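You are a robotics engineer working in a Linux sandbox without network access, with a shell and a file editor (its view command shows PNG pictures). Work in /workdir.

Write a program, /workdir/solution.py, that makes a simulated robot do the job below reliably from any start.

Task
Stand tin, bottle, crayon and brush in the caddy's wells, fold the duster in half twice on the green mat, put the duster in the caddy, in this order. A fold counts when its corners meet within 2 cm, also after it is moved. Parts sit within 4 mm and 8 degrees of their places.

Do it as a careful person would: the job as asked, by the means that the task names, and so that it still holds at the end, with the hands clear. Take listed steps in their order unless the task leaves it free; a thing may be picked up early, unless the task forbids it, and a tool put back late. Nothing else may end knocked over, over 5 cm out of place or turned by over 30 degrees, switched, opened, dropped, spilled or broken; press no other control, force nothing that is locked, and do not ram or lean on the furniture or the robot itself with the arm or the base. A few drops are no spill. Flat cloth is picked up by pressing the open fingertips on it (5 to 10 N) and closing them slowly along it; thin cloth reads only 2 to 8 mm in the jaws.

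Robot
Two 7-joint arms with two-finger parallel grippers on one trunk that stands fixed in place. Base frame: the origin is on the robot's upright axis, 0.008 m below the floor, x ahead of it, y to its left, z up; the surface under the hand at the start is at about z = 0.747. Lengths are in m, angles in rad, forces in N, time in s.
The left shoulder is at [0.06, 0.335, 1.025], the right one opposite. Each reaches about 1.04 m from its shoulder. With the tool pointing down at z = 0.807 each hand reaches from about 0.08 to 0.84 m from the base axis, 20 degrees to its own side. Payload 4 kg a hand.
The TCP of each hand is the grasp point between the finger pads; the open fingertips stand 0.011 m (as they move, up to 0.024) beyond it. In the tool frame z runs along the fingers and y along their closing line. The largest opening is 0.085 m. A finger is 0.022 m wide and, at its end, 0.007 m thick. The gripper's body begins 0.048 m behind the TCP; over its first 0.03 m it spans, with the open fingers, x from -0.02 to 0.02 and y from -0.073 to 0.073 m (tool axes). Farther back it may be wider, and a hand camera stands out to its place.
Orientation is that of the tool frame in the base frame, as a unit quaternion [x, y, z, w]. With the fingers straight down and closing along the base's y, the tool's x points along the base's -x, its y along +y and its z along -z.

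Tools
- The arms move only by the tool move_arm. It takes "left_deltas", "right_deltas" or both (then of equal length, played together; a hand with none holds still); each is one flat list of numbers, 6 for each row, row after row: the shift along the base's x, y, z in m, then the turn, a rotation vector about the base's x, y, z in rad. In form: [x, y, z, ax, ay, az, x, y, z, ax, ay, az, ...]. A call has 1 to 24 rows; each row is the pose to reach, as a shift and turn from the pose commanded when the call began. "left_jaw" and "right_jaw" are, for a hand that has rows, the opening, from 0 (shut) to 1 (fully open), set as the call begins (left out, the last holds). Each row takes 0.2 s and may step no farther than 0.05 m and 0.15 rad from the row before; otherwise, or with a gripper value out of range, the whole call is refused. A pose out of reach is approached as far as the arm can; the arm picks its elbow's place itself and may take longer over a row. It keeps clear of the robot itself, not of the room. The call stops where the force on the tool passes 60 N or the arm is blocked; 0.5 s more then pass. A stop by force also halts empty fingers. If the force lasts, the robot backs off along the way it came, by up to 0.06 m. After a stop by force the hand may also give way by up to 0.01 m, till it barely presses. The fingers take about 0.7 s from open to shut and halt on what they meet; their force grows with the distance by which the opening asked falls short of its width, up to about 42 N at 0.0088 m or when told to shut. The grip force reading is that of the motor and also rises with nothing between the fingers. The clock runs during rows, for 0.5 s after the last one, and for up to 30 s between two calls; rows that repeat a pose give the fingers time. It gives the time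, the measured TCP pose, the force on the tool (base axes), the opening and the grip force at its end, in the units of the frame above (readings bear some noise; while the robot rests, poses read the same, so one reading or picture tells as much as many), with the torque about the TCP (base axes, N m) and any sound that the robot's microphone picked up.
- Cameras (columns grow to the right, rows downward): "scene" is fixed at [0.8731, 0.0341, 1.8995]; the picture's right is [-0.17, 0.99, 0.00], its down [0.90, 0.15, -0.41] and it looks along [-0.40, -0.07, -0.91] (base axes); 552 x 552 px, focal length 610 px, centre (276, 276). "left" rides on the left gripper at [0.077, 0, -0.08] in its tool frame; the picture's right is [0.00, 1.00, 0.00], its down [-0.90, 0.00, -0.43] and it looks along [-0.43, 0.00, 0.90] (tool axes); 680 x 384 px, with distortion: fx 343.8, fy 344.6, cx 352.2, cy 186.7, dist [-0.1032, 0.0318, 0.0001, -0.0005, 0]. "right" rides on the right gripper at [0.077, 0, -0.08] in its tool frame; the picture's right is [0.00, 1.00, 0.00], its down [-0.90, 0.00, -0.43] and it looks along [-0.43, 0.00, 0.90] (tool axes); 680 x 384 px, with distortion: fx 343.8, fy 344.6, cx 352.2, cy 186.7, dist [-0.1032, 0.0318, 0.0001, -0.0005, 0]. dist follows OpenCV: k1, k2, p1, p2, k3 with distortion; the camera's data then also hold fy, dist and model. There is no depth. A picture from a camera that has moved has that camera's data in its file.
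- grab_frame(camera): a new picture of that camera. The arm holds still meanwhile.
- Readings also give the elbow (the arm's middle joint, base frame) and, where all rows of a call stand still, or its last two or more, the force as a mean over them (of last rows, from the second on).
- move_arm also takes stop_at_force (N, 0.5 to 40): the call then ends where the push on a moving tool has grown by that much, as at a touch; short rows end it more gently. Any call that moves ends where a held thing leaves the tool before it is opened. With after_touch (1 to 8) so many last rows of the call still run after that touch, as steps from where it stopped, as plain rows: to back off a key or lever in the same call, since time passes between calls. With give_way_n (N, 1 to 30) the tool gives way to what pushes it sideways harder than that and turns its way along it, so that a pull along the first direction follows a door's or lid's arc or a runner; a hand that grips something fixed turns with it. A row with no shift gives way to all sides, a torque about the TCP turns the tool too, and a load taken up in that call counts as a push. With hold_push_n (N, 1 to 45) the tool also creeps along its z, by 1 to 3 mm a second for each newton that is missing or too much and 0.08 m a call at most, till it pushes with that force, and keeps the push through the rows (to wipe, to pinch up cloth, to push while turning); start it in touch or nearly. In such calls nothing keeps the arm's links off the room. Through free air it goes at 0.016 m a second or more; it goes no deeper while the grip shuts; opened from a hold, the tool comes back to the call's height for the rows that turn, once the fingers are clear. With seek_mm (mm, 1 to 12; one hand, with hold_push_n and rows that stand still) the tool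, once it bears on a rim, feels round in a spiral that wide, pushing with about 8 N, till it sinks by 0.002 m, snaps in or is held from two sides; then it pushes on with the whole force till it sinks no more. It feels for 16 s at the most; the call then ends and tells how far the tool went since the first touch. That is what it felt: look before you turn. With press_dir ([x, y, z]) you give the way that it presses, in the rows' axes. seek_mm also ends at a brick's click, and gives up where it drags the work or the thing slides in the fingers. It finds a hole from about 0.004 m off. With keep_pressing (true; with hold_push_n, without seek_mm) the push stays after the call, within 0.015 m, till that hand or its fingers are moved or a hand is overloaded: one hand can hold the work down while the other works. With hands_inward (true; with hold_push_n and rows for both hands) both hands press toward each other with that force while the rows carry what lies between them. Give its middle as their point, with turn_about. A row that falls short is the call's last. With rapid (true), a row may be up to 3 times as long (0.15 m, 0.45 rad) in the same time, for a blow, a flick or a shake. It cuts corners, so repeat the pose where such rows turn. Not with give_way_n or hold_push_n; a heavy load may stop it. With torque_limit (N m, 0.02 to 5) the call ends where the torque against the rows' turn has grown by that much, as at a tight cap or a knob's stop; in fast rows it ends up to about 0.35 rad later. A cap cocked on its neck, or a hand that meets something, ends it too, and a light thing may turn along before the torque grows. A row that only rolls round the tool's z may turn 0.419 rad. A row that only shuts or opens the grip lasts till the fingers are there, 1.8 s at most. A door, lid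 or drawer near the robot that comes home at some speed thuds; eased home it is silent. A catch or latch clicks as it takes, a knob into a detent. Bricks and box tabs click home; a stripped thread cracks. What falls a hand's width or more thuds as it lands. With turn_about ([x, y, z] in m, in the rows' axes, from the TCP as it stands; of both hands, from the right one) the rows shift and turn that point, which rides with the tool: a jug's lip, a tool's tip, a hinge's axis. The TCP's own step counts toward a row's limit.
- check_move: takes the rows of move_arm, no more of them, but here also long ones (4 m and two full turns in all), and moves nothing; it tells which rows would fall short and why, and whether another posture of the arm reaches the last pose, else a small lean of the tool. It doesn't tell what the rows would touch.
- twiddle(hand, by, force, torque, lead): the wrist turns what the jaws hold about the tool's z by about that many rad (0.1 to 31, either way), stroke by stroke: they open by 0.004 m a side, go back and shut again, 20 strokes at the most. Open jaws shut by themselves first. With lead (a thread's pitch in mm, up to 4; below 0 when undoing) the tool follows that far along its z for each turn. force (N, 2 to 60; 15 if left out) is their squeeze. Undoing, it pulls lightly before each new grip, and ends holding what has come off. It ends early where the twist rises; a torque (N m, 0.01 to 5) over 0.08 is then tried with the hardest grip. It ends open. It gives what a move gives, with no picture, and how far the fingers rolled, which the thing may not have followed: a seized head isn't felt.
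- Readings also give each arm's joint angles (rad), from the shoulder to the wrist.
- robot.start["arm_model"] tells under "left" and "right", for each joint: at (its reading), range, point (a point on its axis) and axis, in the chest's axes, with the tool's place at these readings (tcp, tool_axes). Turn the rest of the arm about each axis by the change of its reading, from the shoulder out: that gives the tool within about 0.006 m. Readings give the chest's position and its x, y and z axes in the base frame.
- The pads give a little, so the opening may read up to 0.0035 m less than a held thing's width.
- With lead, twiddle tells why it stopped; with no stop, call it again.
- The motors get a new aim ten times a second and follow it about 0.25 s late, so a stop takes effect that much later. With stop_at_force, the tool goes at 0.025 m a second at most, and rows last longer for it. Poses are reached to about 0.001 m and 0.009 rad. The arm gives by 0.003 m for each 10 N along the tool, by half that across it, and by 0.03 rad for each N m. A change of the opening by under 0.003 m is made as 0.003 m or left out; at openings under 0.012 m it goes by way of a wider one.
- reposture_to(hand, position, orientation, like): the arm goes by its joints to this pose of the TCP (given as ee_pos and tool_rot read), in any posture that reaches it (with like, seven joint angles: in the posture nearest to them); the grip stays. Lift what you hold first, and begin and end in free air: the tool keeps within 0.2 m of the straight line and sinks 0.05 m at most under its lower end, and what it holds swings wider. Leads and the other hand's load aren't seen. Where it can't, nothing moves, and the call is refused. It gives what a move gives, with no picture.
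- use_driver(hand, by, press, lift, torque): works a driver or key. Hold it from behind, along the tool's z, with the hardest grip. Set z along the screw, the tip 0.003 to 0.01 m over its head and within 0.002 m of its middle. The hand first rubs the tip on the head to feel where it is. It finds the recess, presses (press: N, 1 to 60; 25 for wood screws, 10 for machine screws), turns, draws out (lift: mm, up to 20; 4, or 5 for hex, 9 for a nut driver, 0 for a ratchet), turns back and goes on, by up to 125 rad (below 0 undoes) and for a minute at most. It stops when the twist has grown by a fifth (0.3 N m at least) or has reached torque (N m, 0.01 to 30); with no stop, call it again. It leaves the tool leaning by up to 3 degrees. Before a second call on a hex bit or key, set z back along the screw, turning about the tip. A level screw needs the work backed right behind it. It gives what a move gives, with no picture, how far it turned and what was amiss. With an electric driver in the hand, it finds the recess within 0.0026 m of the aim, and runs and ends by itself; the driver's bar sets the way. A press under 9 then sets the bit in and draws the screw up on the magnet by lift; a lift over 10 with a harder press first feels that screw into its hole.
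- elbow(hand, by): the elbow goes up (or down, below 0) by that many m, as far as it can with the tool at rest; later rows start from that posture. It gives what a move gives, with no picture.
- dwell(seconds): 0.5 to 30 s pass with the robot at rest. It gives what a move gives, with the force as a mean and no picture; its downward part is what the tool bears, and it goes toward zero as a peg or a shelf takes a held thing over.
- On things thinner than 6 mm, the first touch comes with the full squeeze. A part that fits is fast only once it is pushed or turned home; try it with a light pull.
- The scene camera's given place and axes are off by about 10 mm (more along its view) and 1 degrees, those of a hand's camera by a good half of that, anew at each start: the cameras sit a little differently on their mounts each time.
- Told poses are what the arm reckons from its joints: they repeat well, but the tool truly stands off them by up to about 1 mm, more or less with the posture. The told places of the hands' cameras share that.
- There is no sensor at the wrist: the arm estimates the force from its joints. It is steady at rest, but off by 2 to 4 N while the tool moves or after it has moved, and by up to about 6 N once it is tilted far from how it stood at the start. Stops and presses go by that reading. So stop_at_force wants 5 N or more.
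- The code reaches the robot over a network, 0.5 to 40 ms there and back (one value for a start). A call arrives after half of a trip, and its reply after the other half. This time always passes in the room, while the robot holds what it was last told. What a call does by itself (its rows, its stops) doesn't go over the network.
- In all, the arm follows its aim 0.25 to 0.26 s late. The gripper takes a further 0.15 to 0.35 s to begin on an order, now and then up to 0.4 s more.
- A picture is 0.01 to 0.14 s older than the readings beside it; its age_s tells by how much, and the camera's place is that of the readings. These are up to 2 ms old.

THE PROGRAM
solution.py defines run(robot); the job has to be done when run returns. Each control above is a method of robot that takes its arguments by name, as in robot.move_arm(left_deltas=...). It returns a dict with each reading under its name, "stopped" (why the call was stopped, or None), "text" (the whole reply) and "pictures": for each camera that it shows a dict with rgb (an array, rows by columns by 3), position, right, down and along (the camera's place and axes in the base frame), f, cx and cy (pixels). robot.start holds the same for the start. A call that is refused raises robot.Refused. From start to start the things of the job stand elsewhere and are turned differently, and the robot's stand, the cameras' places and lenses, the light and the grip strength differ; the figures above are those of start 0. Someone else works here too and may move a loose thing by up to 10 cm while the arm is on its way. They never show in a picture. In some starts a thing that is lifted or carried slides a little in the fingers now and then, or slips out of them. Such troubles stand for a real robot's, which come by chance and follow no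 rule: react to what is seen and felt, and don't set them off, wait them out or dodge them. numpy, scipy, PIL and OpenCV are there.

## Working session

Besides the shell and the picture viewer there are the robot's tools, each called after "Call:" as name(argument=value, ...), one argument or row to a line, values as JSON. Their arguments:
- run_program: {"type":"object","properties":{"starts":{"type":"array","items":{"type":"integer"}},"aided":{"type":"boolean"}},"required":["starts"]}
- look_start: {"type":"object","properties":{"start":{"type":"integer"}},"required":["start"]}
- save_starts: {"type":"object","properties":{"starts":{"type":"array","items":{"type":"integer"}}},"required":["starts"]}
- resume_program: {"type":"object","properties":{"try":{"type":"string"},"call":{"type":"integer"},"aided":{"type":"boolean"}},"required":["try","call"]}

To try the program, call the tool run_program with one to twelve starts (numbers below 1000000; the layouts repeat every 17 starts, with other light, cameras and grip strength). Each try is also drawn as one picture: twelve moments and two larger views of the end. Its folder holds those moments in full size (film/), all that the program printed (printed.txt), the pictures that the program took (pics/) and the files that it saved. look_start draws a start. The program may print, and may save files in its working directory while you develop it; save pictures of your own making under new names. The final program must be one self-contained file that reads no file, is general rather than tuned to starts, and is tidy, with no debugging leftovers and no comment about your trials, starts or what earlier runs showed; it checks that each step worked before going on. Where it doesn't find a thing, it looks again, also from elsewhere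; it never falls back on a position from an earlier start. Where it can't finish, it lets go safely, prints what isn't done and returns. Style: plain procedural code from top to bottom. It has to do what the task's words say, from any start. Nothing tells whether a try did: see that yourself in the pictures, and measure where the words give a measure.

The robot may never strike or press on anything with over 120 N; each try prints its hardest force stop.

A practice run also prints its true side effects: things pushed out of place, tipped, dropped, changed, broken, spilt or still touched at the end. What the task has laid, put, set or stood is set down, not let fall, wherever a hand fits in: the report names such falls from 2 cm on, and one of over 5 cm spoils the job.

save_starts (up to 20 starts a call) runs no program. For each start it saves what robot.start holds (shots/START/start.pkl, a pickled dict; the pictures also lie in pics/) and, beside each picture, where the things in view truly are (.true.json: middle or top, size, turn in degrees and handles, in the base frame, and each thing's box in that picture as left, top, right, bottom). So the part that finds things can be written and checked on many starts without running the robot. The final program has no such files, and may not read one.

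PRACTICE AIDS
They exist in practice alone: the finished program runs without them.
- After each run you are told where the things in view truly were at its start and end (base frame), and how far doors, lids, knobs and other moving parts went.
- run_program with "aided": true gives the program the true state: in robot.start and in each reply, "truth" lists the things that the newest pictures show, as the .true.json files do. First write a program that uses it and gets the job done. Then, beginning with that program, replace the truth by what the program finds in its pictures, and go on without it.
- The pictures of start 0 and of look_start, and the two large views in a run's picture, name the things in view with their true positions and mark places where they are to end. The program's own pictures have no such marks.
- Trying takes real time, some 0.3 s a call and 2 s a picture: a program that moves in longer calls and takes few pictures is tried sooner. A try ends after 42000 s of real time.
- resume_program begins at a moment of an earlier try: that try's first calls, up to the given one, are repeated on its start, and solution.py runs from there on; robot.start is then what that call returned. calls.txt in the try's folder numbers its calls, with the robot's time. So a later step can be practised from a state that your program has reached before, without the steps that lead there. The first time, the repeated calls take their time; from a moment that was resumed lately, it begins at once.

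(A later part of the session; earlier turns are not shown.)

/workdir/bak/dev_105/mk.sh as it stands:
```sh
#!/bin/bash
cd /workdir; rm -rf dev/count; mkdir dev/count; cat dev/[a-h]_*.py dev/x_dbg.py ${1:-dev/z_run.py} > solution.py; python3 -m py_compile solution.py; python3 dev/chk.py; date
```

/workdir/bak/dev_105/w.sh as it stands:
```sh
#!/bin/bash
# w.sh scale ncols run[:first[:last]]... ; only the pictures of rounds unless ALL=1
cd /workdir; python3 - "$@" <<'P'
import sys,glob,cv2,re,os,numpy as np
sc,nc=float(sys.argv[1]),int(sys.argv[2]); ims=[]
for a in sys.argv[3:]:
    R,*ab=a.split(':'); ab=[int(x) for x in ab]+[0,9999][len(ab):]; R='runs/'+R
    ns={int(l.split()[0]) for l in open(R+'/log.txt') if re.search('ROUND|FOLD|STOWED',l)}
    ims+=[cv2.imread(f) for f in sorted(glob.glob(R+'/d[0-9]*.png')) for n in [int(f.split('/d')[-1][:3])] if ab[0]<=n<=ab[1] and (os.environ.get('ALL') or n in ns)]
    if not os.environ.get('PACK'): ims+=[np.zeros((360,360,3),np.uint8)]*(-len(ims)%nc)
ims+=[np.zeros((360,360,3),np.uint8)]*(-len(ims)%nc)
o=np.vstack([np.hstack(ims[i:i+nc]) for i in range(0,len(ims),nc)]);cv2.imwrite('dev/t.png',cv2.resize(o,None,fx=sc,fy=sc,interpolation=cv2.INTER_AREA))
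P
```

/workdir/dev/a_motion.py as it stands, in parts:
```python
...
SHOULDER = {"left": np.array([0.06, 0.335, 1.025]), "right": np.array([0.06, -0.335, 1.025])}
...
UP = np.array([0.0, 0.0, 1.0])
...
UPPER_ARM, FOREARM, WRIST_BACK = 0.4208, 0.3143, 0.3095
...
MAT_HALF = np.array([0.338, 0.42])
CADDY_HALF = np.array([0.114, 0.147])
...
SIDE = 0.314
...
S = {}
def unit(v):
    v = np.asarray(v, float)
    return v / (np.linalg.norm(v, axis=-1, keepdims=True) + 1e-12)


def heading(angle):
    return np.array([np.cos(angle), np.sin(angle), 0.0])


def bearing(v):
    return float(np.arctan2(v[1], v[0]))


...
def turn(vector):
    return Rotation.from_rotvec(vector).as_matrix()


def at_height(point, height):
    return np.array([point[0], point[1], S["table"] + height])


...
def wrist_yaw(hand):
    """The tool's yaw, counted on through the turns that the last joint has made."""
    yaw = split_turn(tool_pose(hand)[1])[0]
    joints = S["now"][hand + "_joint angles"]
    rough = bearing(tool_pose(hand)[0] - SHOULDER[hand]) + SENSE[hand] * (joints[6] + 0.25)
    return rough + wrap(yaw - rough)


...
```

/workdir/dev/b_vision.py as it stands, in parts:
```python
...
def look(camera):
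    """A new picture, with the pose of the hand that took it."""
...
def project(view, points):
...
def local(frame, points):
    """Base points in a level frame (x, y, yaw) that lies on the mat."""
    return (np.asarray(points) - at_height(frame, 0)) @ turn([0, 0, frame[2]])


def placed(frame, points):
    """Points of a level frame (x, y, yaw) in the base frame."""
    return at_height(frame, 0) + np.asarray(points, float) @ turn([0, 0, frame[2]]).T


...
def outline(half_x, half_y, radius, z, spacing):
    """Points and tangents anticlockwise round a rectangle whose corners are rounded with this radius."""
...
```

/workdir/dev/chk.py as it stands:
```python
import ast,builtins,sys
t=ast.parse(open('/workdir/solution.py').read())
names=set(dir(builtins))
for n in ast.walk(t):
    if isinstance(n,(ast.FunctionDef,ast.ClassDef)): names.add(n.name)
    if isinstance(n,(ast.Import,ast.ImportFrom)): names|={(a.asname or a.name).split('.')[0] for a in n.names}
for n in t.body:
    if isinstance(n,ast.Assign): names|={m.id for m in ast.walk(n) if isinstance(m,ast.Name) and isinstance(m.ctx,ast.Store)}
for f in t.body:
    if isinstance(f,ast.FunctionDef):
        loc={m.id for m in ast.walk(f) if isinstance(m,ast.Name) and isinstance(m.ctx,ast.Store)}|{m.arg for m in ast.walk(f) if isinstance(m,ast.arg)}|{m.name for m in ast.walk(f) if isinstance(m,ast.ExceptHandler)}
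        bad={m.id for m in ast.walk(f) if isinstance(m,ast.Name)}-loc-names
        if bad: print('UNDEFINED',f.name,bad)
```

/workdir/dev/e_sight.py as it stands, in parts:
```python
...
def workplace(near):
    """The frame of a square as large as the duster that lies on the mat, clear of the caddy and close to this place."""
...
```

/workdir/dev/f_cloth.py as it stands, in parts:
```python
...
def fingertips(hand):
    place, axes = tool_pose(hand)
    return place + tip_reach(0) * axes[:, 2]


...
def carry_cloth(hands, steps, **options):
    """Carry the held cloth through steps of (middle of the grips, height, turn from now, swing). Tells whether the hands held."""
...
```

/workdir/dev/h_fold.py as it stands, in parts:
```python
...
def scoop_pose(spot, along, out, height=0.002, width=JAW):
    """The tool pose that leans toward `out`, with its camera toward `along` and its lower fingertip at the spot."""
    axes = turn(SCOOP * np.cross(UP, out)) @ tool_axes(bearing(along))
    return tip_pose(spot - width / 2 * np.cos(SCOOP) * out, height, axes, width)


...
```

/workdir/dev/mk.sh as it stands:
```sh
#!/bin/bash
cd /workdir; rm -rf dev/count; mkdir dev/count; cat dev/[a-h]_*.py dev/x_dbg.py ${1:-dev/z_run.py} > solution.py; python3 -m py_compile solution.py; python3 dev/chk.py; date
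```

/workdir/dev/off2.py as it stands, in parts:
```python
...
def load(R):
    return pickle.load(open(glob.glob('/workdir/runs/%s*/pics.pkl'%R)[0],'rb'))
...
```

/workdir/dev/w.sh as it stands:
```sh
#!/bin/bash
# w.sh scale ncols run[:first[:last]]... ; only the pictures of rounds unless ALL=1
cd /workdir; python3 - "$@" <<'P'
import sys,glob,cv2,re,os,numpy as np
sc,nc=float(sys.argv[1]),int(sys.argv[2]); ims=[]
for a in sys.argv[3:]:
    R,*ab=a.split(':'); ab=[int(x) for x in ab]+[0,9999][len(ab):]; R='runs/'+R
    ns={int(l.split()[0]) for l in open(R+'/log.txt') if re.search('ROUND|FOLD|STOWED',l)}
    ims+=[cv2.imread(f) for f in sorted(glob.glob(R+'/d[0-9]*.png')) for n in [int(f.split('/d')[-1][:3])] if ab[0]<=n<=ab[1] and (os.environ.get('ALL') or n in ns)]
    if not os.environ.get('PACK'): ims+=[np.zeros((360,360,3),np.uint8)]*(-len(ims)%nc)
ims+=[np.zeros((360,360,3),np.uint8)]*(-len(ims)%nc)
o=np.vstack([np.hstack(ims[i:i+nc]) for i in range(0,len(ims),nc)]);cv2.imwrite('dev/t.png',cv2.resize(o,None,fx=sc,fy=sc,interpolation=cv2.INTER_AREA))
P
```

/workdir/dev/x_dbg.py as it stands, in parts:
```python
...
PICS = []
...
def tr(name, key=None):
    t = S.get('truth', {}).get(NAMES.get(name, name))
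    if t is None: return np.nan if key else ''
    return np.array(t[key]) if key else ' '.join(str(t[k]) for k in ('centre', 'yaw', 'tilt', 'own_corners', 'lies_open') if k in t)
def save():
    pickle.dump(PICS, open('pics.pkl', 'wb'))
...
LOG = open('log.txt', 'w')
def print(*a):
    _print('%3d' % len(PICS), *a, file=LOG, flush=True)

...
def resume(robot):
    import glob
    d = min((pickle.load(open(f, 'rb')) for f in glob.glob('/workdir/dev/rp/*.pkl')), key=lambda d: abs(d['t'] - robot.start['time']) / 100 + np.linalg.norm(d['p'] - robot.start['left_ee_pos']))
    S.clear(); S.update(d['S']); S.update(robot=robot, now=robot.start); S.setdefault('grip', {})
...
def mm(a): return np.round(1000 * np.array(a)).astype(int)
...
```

View /workdir/dev/t.png

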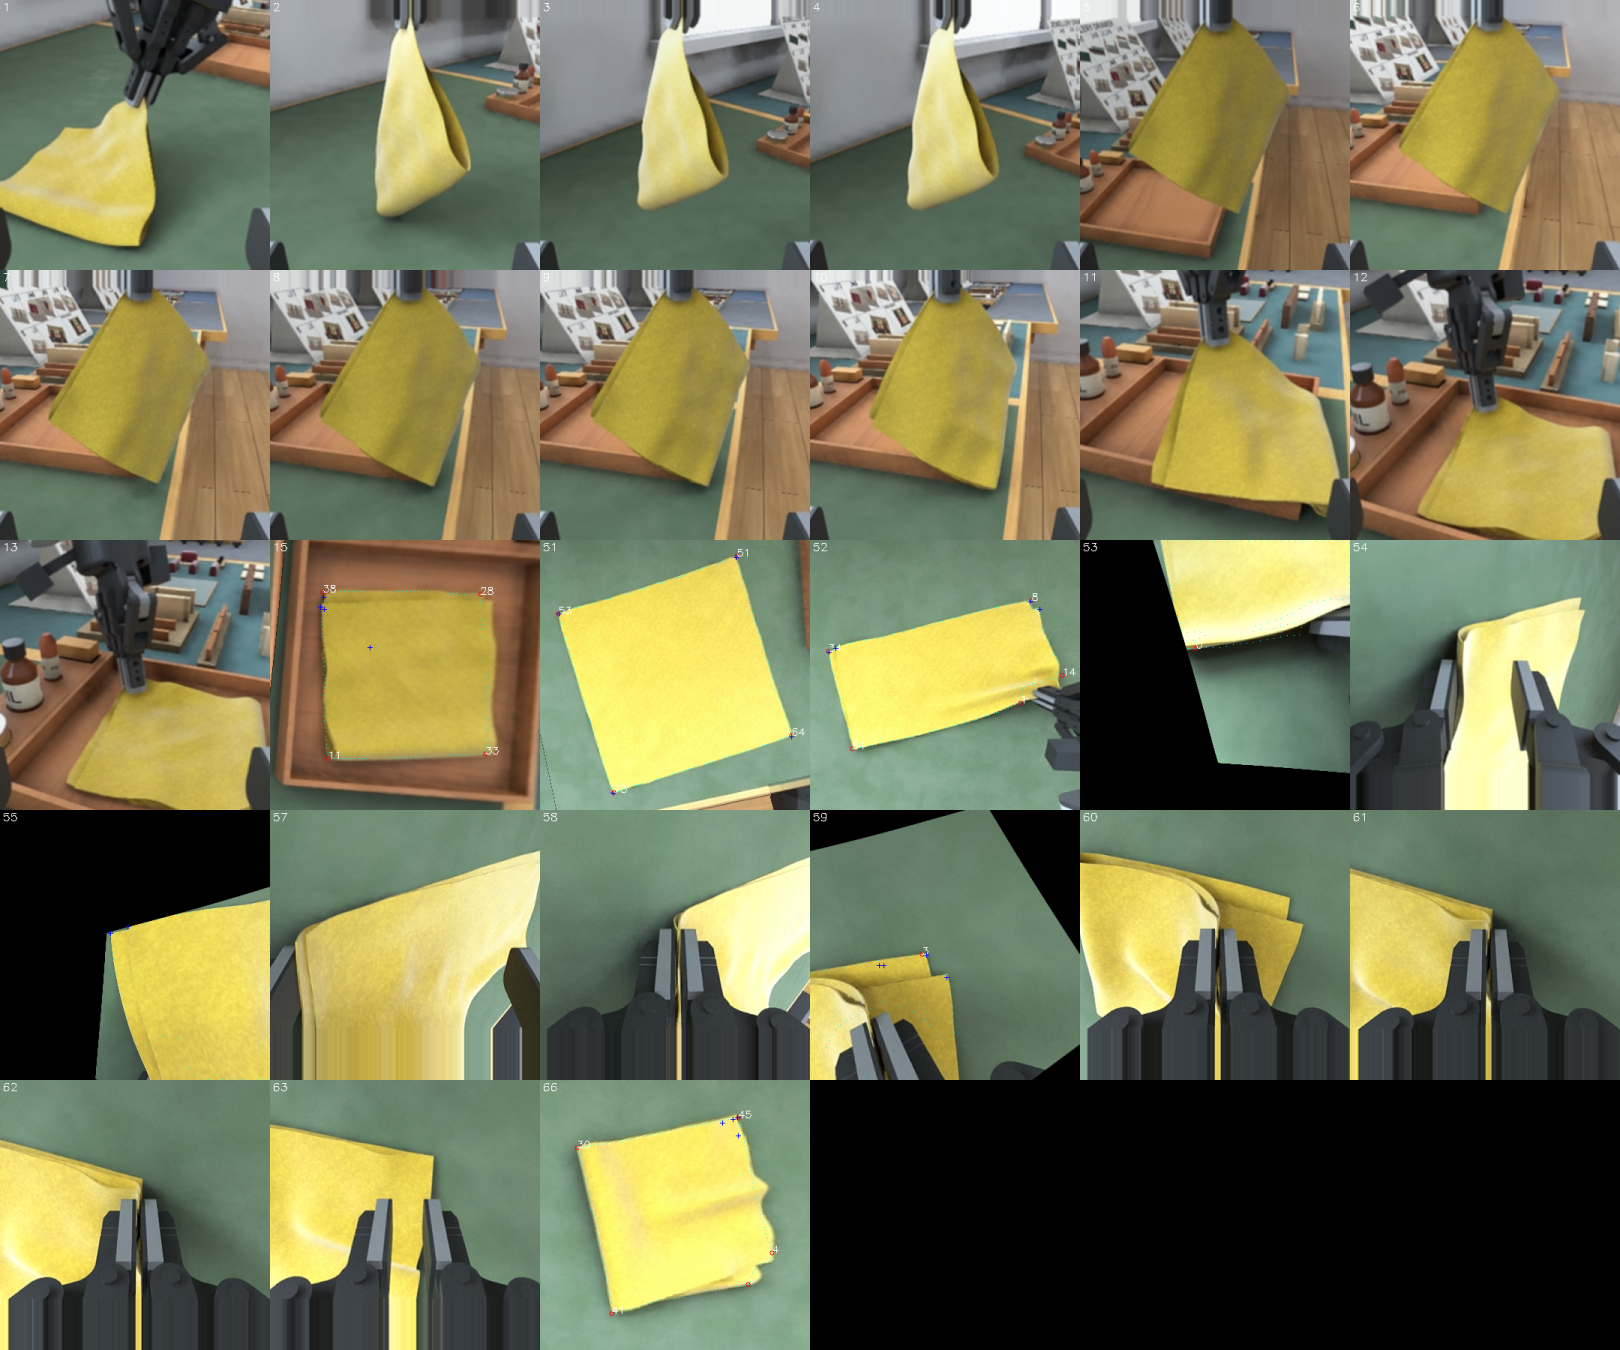

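```bash
cd /workdir; cat > dev/y17.py <<'E'


def run(robot):
    resume(robot)
    out = heading(wrist_yaw("right") - np.pi / 2)
    def note():
        r = fingertips('right'); v = look('right')
        a = np.ascontiguousarray(v['rgb'][:360, 172:532]); c = tr('duster', 'own_corners')
        for q in project(v, c): cv2.drawMarker(a, (int(q[0]) - 172, int(q[1])), (0, 0, 255), cv2.MARKER_CROSS, 7)
        cv2.putText(a, str(len(PICS)), (3, 14), 0, .5, (255, 255, 255)); cv2.imwrite('d%03d.png' % len(PICS), a[..., ::-1])
        print('stage', mm(r[2] - S['table']), mm(local([*r[:2], wrist_yaw("right") - np.pi / 2], c)).tolist())
    try:
        hold, length = at_height(fingertips("right"), 0), SIDE / np.sqrt(2) - 0.028
        for back, height, roll in ((0.035, 0.06, 0.1), (0.085, 0.1, -0.1), (0.125, 0.14, -0.1), (0.18, length, -0.1), (0.18, length + 0.05, 0.0)):
            carry_cloth(["right"], [(hold - back * out, height, 0.0, roll * np.cross(UP, out))], speed=0.08, wait=1); note()
    except Exception:
        import traceback; traceback.print_exc(file=LOG)
    save()
E
dev/mk.sh dev/y17.py
```

```text
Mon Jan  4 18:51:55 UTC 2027
```

Call:
resume_program(
  try="113_start159",
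  call=439,
  aided=true,
)

```text
start 159: the program ran to its end; ended at 774 s after 10 calls; force stops 0; side effects: care cloth is still touched; picture: runs/116_start159/film.png
truly, at the start (base frame, m): caddy middle [0.56, -0.394, 0.757], turned -94.0 degrees; wax tin middle [0.687, -0.182, 0.759], turned 175.0 degrees; oil bottle middle [0.567, -0.223, 0.784], turned -139.0 degrees; filler crayon middle [0.671, -0.087, 0.777], turned -92.0 degrees; buffing brush middle [0.472, -0.118, 0.761], turned -67.0 degrees; duster middle [0.602, 0.101, 0.765], its own corners [[0.708, 0.139, 0.747], [0.63, 0.099, 0.745], [0.484, 0.029, 0.745], [0.631, 0.167, 0.745]], 24% lying open; green mat top [0.725, -0.088, 0.744], turned 87.0 degrees; caddy top [0.527, -0.392, 0.749], turned 86.0 degrees; drawer pull middle [0.436, -0.62, 0.765], turned -93.0 degrees; short divider middle [0.637, -0.599, 0.76], turned -93.0 degrees; long divider middle [0.51, -0.649, 0.76], turned -93.0 degrees; short divider middle [0.635, -0.641, 0.76], turned -93.0 degrees; drawer pull middle [0.433, -0.68, 0.765], turned -93.0 degrees; drawer side middle [0.633, -0.684, 0.772], turned -93.0 degrees; drawer side middle [0.631, -0.729, 0.772], turned -93.0 degrees
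truly, at the end (base frame, m): caddy middle [0.56, -0.394, 0.757], turned -94.0 degrees; wax tin middle [0.679, -0.322, 0.771], turned 159.0 degrees; oil bottle middle [0.675, -0.384, 0.796], turned -111.0 degrees; filler crayon middle [0.672, -0.435, 0.789], turned -168.0 degrees; buffing brush middle [0.668, -0.492, 0.773], turned 176.0 degrees; duster middle [0.673, 0.182, 0.903], its own corners [[0.72, 0.107, 0.894], [0.661, 0.127, 0.874], [0.703, 0.098, 0.894], [0.712, 0.11, 0.894]], 9% lying open; green mat top [0.725, -0.088, 0.744], turned 87.0 degrees; caddy top [0.527, -0.392, 0.749], turned 86.0 degrees; scrap tray middle [0.532, 0.412, 0.755], turned -93.0 degrees; cherry insert middle [0.565, 0.553, 0.781], turned -93.0 degrees; cherry insert middle [0.615, 0.551, 0.781], turned -93.0 degrees; shelf unit middle [0.703, 0.539, 0.792], turned -93.0 degrees
```

Call:
resume_program(
  try="113_start157",
  call=300,
  aided=true,
)

```text
start 157: the program ran to its end; ended at 522 s after 10 calls; force stops 0; side effects: care cloth is still touched; picture: runs/117_start157/film.png
truly, at the start (base frame, m): caddy middle [0.743, -0.21, 0.754], turned 94.0 degrees; wax tin middle [0.628, -0.019, 0.755], turned -160.0 degrees; oil bottle middle [0.593, 0.092, 0.78], turned 9.0 degrees; filler crayon middle [0.527, -0.165, 0.774], turned 31.0 degrees; buffing brush middle [0.426, 0.028, 0.757], turned 114.0 degrees; duster middle [0.47, 0.297, 0.759], its own corners [[0.595, 0.311, 0.744], [0.495, 0.295, 0.741], [0.363, 0.205, 0.741], [0.486, 0.342, 0.741]], 25% lying open; green mat top [0.686, 0.054, 0.741], turned 102.0 degrees; caddy top [0.776, -0.208, 0.746], turned -86.0 degrees; scrap tray middle [0.374, 0.489, 0.752],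 turned -78.0 degrees; drawer pull middle [0.538, -0.534, 0.761], turned -78.0 degrees
truly, at the end (base frame, m): caddy middle [0.743, -0.21, 0.754], turned 94.0 degrees; wax tin middle [0.634, -0.296, 0.767], turned 176.0 degrees; oil bottle middle [0.63, -0.234, 0.792], turned 26.0 degrees; filler crayon middle [0.627, -0.183, 0.786], turned 83.0 degrees; buffing brush middle [0.623, -0.127, 0.769], turned -176.0 degrees; duster middle [0.593, 0.234, 0.895], its own corners [[0.668, 0.181, 0.903], [0.69, 0.181, 0.895], [0.699, 0.209, 0.899], [0.648, 0.187, 0.841]], 9% lying open; green mat top [0.686, 0.054, 0.741], turned 102.0 degrees; caddy top [0.776, -0.208, 0.746], turned -86.0 degrees; cherry insert middle [0.273, 0.614, 0.778], turned -78.0 degrees; cherry insert middle [0.322, 0.624, 0.778], turned -78.0 degrees; cherry insert middle [0.371, 0.635, 0.778], turned -78.0 degrees; cherry insert middle [0.42, 0.645, 0.778], turned -78.0 degrees; scrap tray middle [0.374, 0.489, 0.752], turned -78.0 degrees; shelf unit middle [0.508, 0.655, 0.789], turned -78.0 degrees; wall cabinet carcass middle [0.34, 0.896, 0.847], turned -78.0 degrees
```

```bash
cd /workdir; grep -hE "stage|STOWED|Error" runs/116_start159/log.txt runs/117_start157/log.txt | cut -c1-200; ALL=1 dev/w.sh 0.85 5 116_start159 117_start157
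```

```text
  1 stage 60 [[-33, 101, 9], [-32, 98, 1], [-29, 101, 8], [-25, 94, 6]]
  2 stage 101 [[9, 101, 13], [19, 96, 7], [17, 102, 14], [17, 94, 17]]
  3 stage 142 [[-23, 98, 49], [31, 91, 43], [-16, 97, 46], [-14, 94, 48]]
  4 stage 198 [[24, 84, 101], [46, 15, 81], [40, 78, 102], [26, 76, 101]]
  5 stage 248 [[22, 81, 150], [43, 22, 130], [40, 73, 150], [26, 72, 150]]
  1 stage 60 [[2, 91, 2], [-11, 104, 3], [-12, 106, 4], [-18, 96, 1]]
  2 stage 100 [[32, 90, 35], [26, 102, 17], [24, 104, 17], [34, 92, 3]]
  3 stage 142 [[3, 84, 63], [-7, 93, 43], [-23, 90, 44], [71, 73, 23]]
  4 stage 198 [[5, 82, 116], [-14, 100, 106], [-40, 92, 108], [13, 63, 54]]
  5 stage 247 [[-2, 82, 163], [-14, 99, 155], [-43, 92, 159], [4, 61, 101]]
```

View /workdir/dev/t.png

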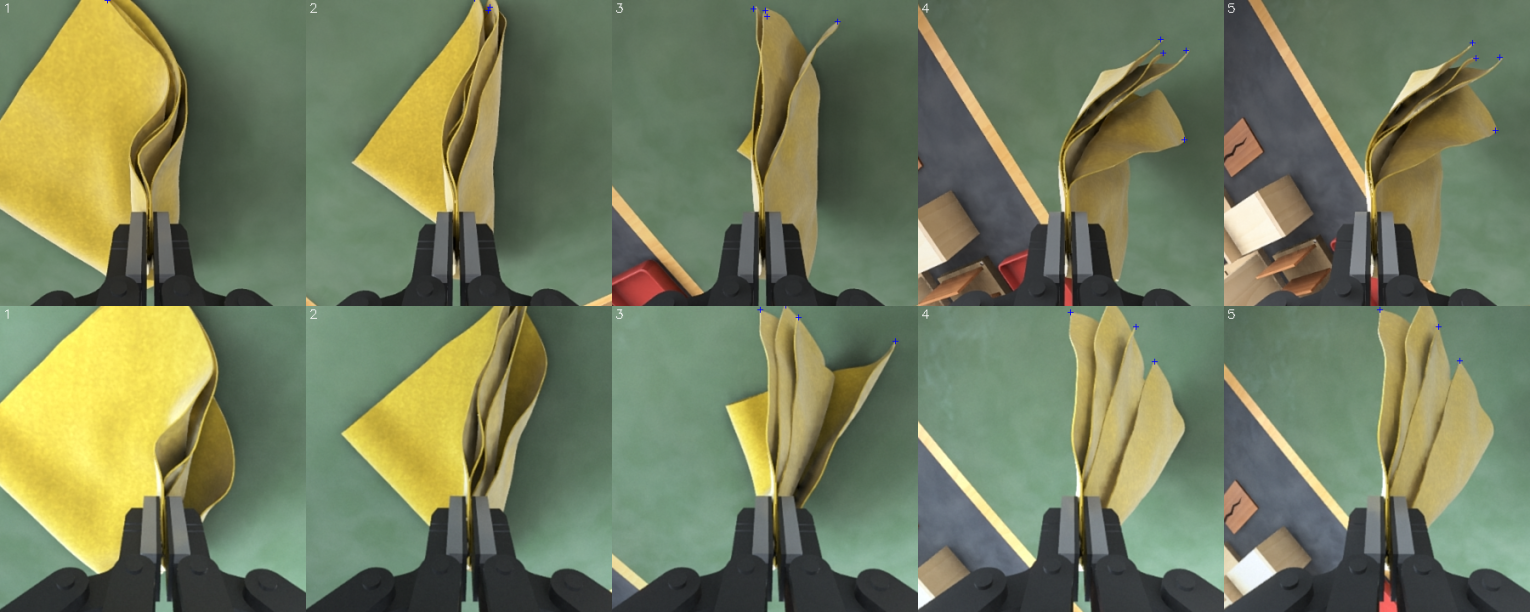

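```bash
cd /workdir; cat dev/off2.py; awk '$1>=92' runs/113_start159/moves.txt | grep right | cut -c1-110 | head -30; cat > /tmp/a.py <<'E'
import sys,glob,pickle
sys.path.insert(0,'/workdir/dev')
L={}
for R in sorted(glob.glob('/workdir/runs/1[01][0-9]_start*'))[::-1]:
    k=int(R.split('start')[1])%17
    if k in L: continue
    try: P=pickle.load(open(R+'/pics.pkl','rb'))
    except Exception: continue
    if P and 'work' in P[-1]['S']: L[k]={a:P[-1]['S'][a] for a in ('mat','caddy','work','table')}
    del P
pickle.dump(L,open('/workdir/dev/layouts.pkl','wb'))
for k in sorted(L): print(k,*[L[k][a].round(3) for a in ('mat','caddy','work')])
E
python3 /tmp/a.py
```

```text
import pickle,cv2,numpy as np,glob,re,sys
np.set_printoptions(suppress=True,linewidth=200,precision=4)
src=''.join(open(f).read() for f in sorted(glob.glob('/workdir/dev/[a-h]_*.py')))
exec('\n'.join(l for l in src.split('\n') if not l.endswith('# DBG')))
def load(R):
    return pickle.load(open(glob.glob('/workdir/runs/%s*/pics.pkl'%R)[0],'rb'))
def use(p): S.update(p['S']); return p
92 714.9 right [0.5106, 0.0264, 0.9157] [1.4, 0.6, 0.8, 2.0, -0.8, 0.0, -1.3] [0.5, 0.7, -2.8] 0.0852
92 715.8 right [0.5111, 0.0252, 0.8659] [1.2, 0.6, 0.4, 2.1, -0.9, -0.2, -1.3] [1.1, 0.3, -2.2] 0.0852
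95 736.8 right [0.5759, 0.0586, 0.7879] [1.0, 0.9, 0.2, 1.8, -0.8, -0.3, -1.3] [1.1, 0.0, -2.2] 0.0852
96 741.9 right [0.5599, 0.0314, 0.7876] [0.2, 0.9, -0.4, 2.0, 0.2, -0.3, -1.2] [-0.6, 0.6, -3.4] 0.0852
98 743.5 right [0.5599, 0.0314, 0.7876] [0.2, 0.9, -0.4, 2.0, 0.2, -0.3, -1.2] [-0.7, 0.6, -3.4] 0.0711
98 744.2 right [0.5552, 0.0241, 0.7886] [0.2, 0.9, -0.4, 2.0, 0.2, -0.3, -1.2] [1.2, 0.1, -2.0] 0.0711
98 745.8 right [0.5547, 0.0249, 0.789] [0.2, 0.9, -0.4, 2.0, 0.2, -0.3, -1.2] [0.2, 0.5, -2.0] 0.0573
98 746.5 right [0.5503, 0.0185, 0.7869] [0.2, 0.9, -0.4, 2.0, 0.2, -0.3, -1.2] [0.8, 0.1, -2.9] 0.0573
98 748.0 right [0.5506, 0.018, 0.7865] [0.2, 0.9, -0.4, 2.0, 0.2, -0.3, -1.2] [-0.2, 0.8, -2.9] 0.0423
98 748.8 right [0.5463, 0.0126, 0.7835] [0.2, 0.9, -0.4, 2.0, 0.2, -0.4, -1.2] [0.2, 1.9, -2.1] 0.0423
98 750.3 right [0.5461, 0.0129, 0.7836] [0.2, 0.9, -0.4, 2.0, 0.2, -0.4, -1.2] [0.5, -0.1, -2.4] 0.0285
98 751.0 right [0.5415, 0.0087, 0.7799] [0.2, 0.9, -0.4, 2.0, 0.3, -0.4, -1.2] [0.5, 0.0, -1.7] 0.0285
98 752.5 right [0.5417, 0.0086, 0.78] [0.2, 0.9, -0.4, 2.0, 0.3, -0.4, -1.2] [0.6, 0.0, -1.9] 0.0144
98 753.2 right [0.5395, 0.003, 0.7752] [0.2, 0.9, -0.4, 2.0, 0.3, -0.4, -1.2] [-0.8, 0.9, -1.7] 0.0144
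98 755.2 right [0.5392, 0.0039, 0.7756] [0.2, 0.9, -0.4, 2.0, 0.3, -0.4, -1.2] [0.5, 1.3, 1.2] 0.0027
98 755.9 right [0.5363, 0.0005, 0.7727] [0.2, 0.9, -0.4, 2.1, 0.3, -0.4, -1.2] [1.4, 3.0, 2.7] 0.0027
98 765.3 right [0.5545, 0.0235, 0.8124] [0.3, 0.8, -0.3, 1.7, 0.1, 0.3, -1.3] [0.1, 0.7, -2.2] 0.0027
100 770.1 right [0.6144, 0.1064, 1.0638] [0.6, 0.8, -0.2, 0.7, 0.2, 1.3, -1.4] [-0.1, 0.3, -2.5] 0.0027
100 775.0 right [0.4058, -0.2436, 1.0734] [-0.2, 0.1, -0.5, 1.6, 0.1, 1.4, 0.4] [0.8, 1.2, -0.3] 0.0027
100 780.3 right [0.5501, -0.4109, 0.8325] [-0.5, 0.9, -0.4, 1.3, 0.1, 1.2, 0.8] [-1.3, 1.9, -0.7] 0.0027
100 782.1 right [0.5849, -0.4506, 0.7868] [-0.5, 1.1, -0.4, 1.0, 0.1, 1.4, 0.9] [-2.3, 1.5, 0.8] 0.0027
100 783.6 right [0.5847, -0.4508, 0.7891] [-0.5, 1.1, -0.4, 1.0, 0.1, 1.4, 0.9] [-0.4, 2.2, -1.4] 0.0156
100 785.3 right [0.6013, -0.4696, 0.8226] [-0.5, 1.1, -0.4, 0.9, 0.1, 1.5, 0.9] [-0.4, 1.4, -1.4] 0.0156
100 786.2 right [0.6011, -0.469, 0.879] [-0.5, 1.0, -0.4, 0.8, 0.1, 1.6, 0.9] [-1.4, 0.9, -1.0] 0.0156
100 791.5 right [0.5198, -0.5335, 1.0943] [-0.3, 0.5, 0.2, 1.1, -0.1, 1.6, -1.1] [0.5, 1.1, -1.6] 0.0852
102 798.9 right [0.6634, -0.3678, 0.9352] [-0.1, 0.8, -0.1, 1.0, 0.1, 1.3, -0.6] [0.0, 1.2, -0.6] 0.0852
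103 799.9 right [0.6614, -0.3989, 0.9357] [-0.1, 0.8, -0.1, 1.0, 0.0, 1.3, -0.6] [0.3, 1.3, -1.0] 0.0852
104 800.9 right [0.6597, -0.4233, 0.9355] [-0.2, 0.8, -0.0, 1.0, 0.0, 1.3, -0.6] [0.1, 1.1, -0.6] 0.0852
105 801.9 right [0.6568, -0.4536, 0.9355] [-0.2, 0.8, -0.0, 1.0, 0.0, 1.3, -0.6] [0.7, 0.7, 0.0] 0.0852
106 804.5 right [0.2996, -0.559, 1.0638] [-0.8, 0.1, -0.1, 1.7, 0.0, 1.3, 0.8] [0.2, 0.3, -0.3] 0.0852
0 [ 0.654 -0.027 -0.022] [ 0.521 -0.303  4.724] [ 0.531  0.12  -0.022]
1 [0.62  0.036 0.118] [ 0.582 -0.297  4.824] [0.53  0.12  0.118]
2 [0.711 0.008 0.153] [ 0.626 -0.274  4.882] [0.565 0.125 0.153]
3 [ 0.626 -0.063 -0.031] [ 0.575 -0.256  4.749] [ 0.53   0.12  -0.031]
4 [0.687 0.053 0.214] [ 0.743 -0.21   1.639] [0.543 0.123 0.214]
5 [ 0.732 -0.126 -0.039] [ 0.62  -0.342  4.286] [ 0.615  0.102 -0.039]
6 [ 0.726 -0.089 -0.048] [ 0.56  -0.395  4.639] [ 0.61   0.116 -0.048]
7 [ 0.655 -0.176 -0.223] [ 0.574 -0.454  4.362] [ 0.582  0.07  -0.223]
8 [0.685 0.083 0.048] [ 0.538 -0.235  4.743] [0.558 0.121 0.048]
9 [0.698 0.013 0.24 ] [ 0.651 -0.246  4.836] [0.541 0.123 0.24 ]
11 [0.705 0.042 0.153] [ 0.739 -0.236  5.042] [0.565 0.125 0.153]
12 [0.62  0.161 0.135] [ 0.436 -0.08   3.209] [0.505 0.304 0.135]
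13 [ 0.67  -0.104 -0.022] [ 0.513 -0.404  1.305] [ 0.549  0.12  -0.022]
14 [ 0.656  0.004 -0.048] [ 0.692 -0.29   6.098] [ 0.536  0.12  -0.048]
15 [ 0.689 -0.136 -0.135] [ 0.529 -0.422  4.73 ] [ 0.594  0.102 -0.135]
16 [0.619 0.13  0.048] [ 0.448 -0.194  4.74 ] [0.529 0.144 0.048]
```

```bash
cd /workdir; grep -n "def obstacles" -A32 dev/d_stand.py; grep -n "def ground" -A10 dev/*.py | cut -d- -f3- | head -12; cat > /tmp/a.py <<'E'
exec(open('/workdir/dev/off2.py').read())
L=pickle.load(open('/workdir/dev/layouts.pkl','rb'))
for k in sorted(L):
    S.update(L[k])
    aside = workplace([0.56, 0.19, 0])[1]
    centre = at_height(workplace([0.48 + 0.45 * aside, aside, 0]), 0)
    crease=-heading(bearing(centre + [0.2, 0, 0])); way=np.cross(UP,crease)
    closed=centre+0.1*crease-0.04*way
    rim = placed(S["caddy"], outline(*CADDY_HALF, 0, 0, 0.01)[0])
    o=[]
    for spin,d in ((-0.5,0.05),(-0.7,0.0),(-0.7,0.03),(-0.9,0.0)):
        c,w=turn(spin*UP)@crease,turn(spin*UP)@way
        cl=closed+d*crease; nr=cl+0.157*w; lo=nr-0.157*c
        out=unit(w-c); p,a=scoop_pose(lo-0.025*out,np.cross(UP,out),out,0.004,0.0)
        p2,a2=scoop_pose(nr-0.02*w,-c,w)
        dist=lambda p,a: np.linalg.norm(p-WRIST_BACK*a[:,2]-SHOULDER['right'])
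        o.append('%.2f %.2f edge %.2f cad %.2f'%(dist(p2,a2),dist(p,a),local(S['mat'],nr)[0]+MAT_HALF[0],min(np.linalg.norm(rim-q,axis=1).min() for q in (nr,lo))))
    print(k,closed[:2].round(2),' | '.join(o))
E
python3 /tmp/a.py
```

```text
96:def obstacles(name):
97-    """Points on the other things, the caddy and the duster."""
98-    points = [body(THINGS[other], pose) for other, pose in S["poses"].items() if other != name and pose is not None]
99-    caddy = [outline(*CADDY_HALF, 0, z, 0.008)[0] for z in (0.01, CADDY_TOP - 0.002)]
100-    caddy += [[[x, y, CADDY_TOP - 0.002] for x in np.linspace(-0.11, 0.11, 23) for y in (0.078, 0.1, 0.125)]]
101-    return np.vstack(points + [placed(S["caddy"], np.vstack(caddy)), S["heap"]])
102-
103-
104-def clearance(place, axes, width, points):
105-    """How far the gripper and its camera stay from these points."""
106-    tip, inner = tip_reach(width), width / 2
107-    own = (points - place) @ axes
108-    own[:, 1] = np.abs(own[:, 1])
109-    boxes = np.array([[[-0.011, inner - 0.008, tip - 0.016], [0.011, inner + 0.010, tip]],
110-                      [[-0.012, inner - 0.008, tip - 0.036], [0.012, inner + 0.018, tip - 0.016]],
111-                      [[-0.02, 0.0, -0.08], [0.02, max(inner + 0.034, 0.062), tip - 0.05]],
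112-                      [[-0.02, inner, tip - 0.05], [0.02, inner + 0.034, tip - 0.036]],
113-                      [[-0.047, 0.0, -0.3], [0.047, 0.064, -0.07]],
114-                      [[0.04, 0.0, -0.18], [0.11, 0.04, -0.068]]])[:, :, None]
115-    return np.linalg.norm(np.maximum(np.maximum(boxes[:, 0] - own, own - boxes[:, 1]), 0), axis=-1).min()
116-
117-
118-def grips(thing, pose, lean):
119-    """The tool poses with this lean that hold the thing by two opposite sides, as (place, axes, width)."""
120-    top, radius = thing["profile"][-1][0], max(row[1] for row in thing["profile"])
121-    upright = abs(pose[1][2, 2]) > 0.7
122-    if any(thing["core"]):
123-        yaws = bearing(pose[1][:, 0]) + np.pi / 2 * np.array([0, 1, 2, 3] if upright else [1, 3])
124-    else:
125-        yaws = np.arange(24) * np.pi / 12 if upright else bearing(pose[1][:, 2]) + np.array([0, np.pi])
126-    for yaw in yaws:
127-        axes = tool_axes(yaw, lean)
128-        width = 2 * (radius + np.abs(axes[:, 1] @ pose[1])[:2] @ thing["core"])
dev/c_things.py:132:def ground(points):
    """The height over the mat of what a thing would rest on at these places."""
    inner = local(S["caddy"], points)
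    on_caddy = (np.abs(inner[..., :2]) < CADDY_HALF).all(-1)
    return np.where((np.abs((inner - TRAY)[..., :2]) < TRAY_HALF).all(-1), TRAY_FLOOR, on_caddy * CADDY_TOP)


def search_thing(views, thing, centres, fallen=False):
    """The likeliest poses of the thing within 4 cm of these places, best first, as (score, pose)."""
    found = []
    for centre in centres:
0 [0.46 0.2 ] 0.34 0.59 edge 0.05 cad 0.19 | 0.36 0.55 edge 0.07 cad 0.18 | 0.33 0.52 edge 0.04 cad 0.18 | 0.35 0.47 edge 0.04 cad 0.17
1 [0.46 0.2 ] 0.34 0.59 edge 0.09 cad 0.19 | 0.36 0.55 edge 0.11 cad 0.18 | 0.33 0.52 edge 0.08 cad 0.18 | 0.35 0.47 edge 0.09 cad 0.18
2 [0.46 0.2 ] 0.34 0.59 edge 0.01 cad 0.17 | 0.36 0.55 edge 0.03 cad 0.17 | 0.33 0.52 edge -0.00 cad 0.16 | 0.35 0.47 edge 0.01 cad 0.16
3 [0.45 0.18] 0.31 0.56 edge 0.06 cad 0.12 | 0.33 0.52 edge 0.08 cad 0.11 | 0.30 0.49 edge 0.05 cad 0.11 | 0.32 0.44 edge 0.06 cad 0.11
4 [0.46 0.2 ] 0.34 0.59 edge 0.03 cad 0.13 | 0.36 0.55 edge 0.05 cad 0.12 | 0.33 0.52 edge 0.02 cad 0.13 | 0.35 0.47 edge 0.03 cad 0.14
5 [0.51 0.13] 0.32 0.57 edge 0.01 cad 0.10 | 0.33 0.54 edge 0.03 cad 0.09 | 0.31 0.51 edge -0.00 cad 0.09 | 0.32 0.46 edge 0.00 cad 0.09
6 [0.51 0.16] 0.34 0.59 edge 0.01 cad 0.23 | 0.35 0.56 edge 0.03 cad 0.23 | 0.33 0.53 edge 0.00 cad 0.22 | 0.34 0.47 edge 0.01 cad 0.22
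7 [0.48 0.09] 0.26 0.52 edge 0.02 cad 0.18 | 0.28 0.48 edge 0.04 cad 0.17 | 0.25 0.45 edge 0.01 cad 0.16 | 0.27 0.40 edge 0.02 cad 0.16
8 [0.46 0.2 ] 0.34 0.59 edge 0.02 cad 0.12 | 0.36 0.55 edge 0.04 cad 0.12 | 0.33 0.52 edge 0.01 cad 0.11 | 0.35 0.47 edge 0.02 cad 0.11
9 [0.46 0.2 ] 0.34 0.59 edge 0.03 cad 0.15 | 0.36 0.55 edge 0.05 cad 0.14 | 0.33 0.52 edge 0.02 cad 0.14 | 0.35 0.47 edge 0.03 cad 0.14
11 [0.46 0.2 ] 0.34 0.59 edge 0.01 cad 0.18 | 0.36 0.55 edge 0.03 cad 0.17 | 0.33 0.52 edge -0.00 cad 0.17 | 0.35 0.47 edge 0.01 cad 0.18
12 [0.51 0.32] 0.48 0.73 edge 0.16 cad 0.08 | 0.49 0.69 edge 0.18 cad 0.09 | 0.46 0.66 edge 0.15 cad 0.06 | 0.47 0.61 edge 0.15 cad 0.05
13 [0.44 0.14] 0.28 0.53 edge 0.01 cad 0.21 | 0.30 0.49 edge 0.03 cad 0.20 | 0.27 0.46 edge -0.00 cad 0.19 | 0.29 0.41 edge 0.00 cad 0.19
14 [0.46 0.2 ] 0.34 0.59 edge 0.05 cad 0.16 | 0.36 0.55 edge 0.07 cad 0.15 | 0.33 0.52 edge 0.04 cad 0.16 | 0.35 0.47 edge 0.04 cad 0.16
15 [0.49 0.12] 0.30 0.55 edge 0.02 cad 0.22 | 0.31 0.52 edge 0.04 cad 0.21 | 0.29 0.49 edge 0.01 cad 0.21 | 0.30 0.43 edge 0.01 cad 0.21
16 [0.46 0.2 ] 0.34 0.59 edge 0.09 cad 0.08 | 0.36 0.55 edge 0.11 cad 0.07 | 0.33 0.52 edge 0.08 cad 0.07 | 0.35 0.47 edge 0.08 cad 0.06
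```

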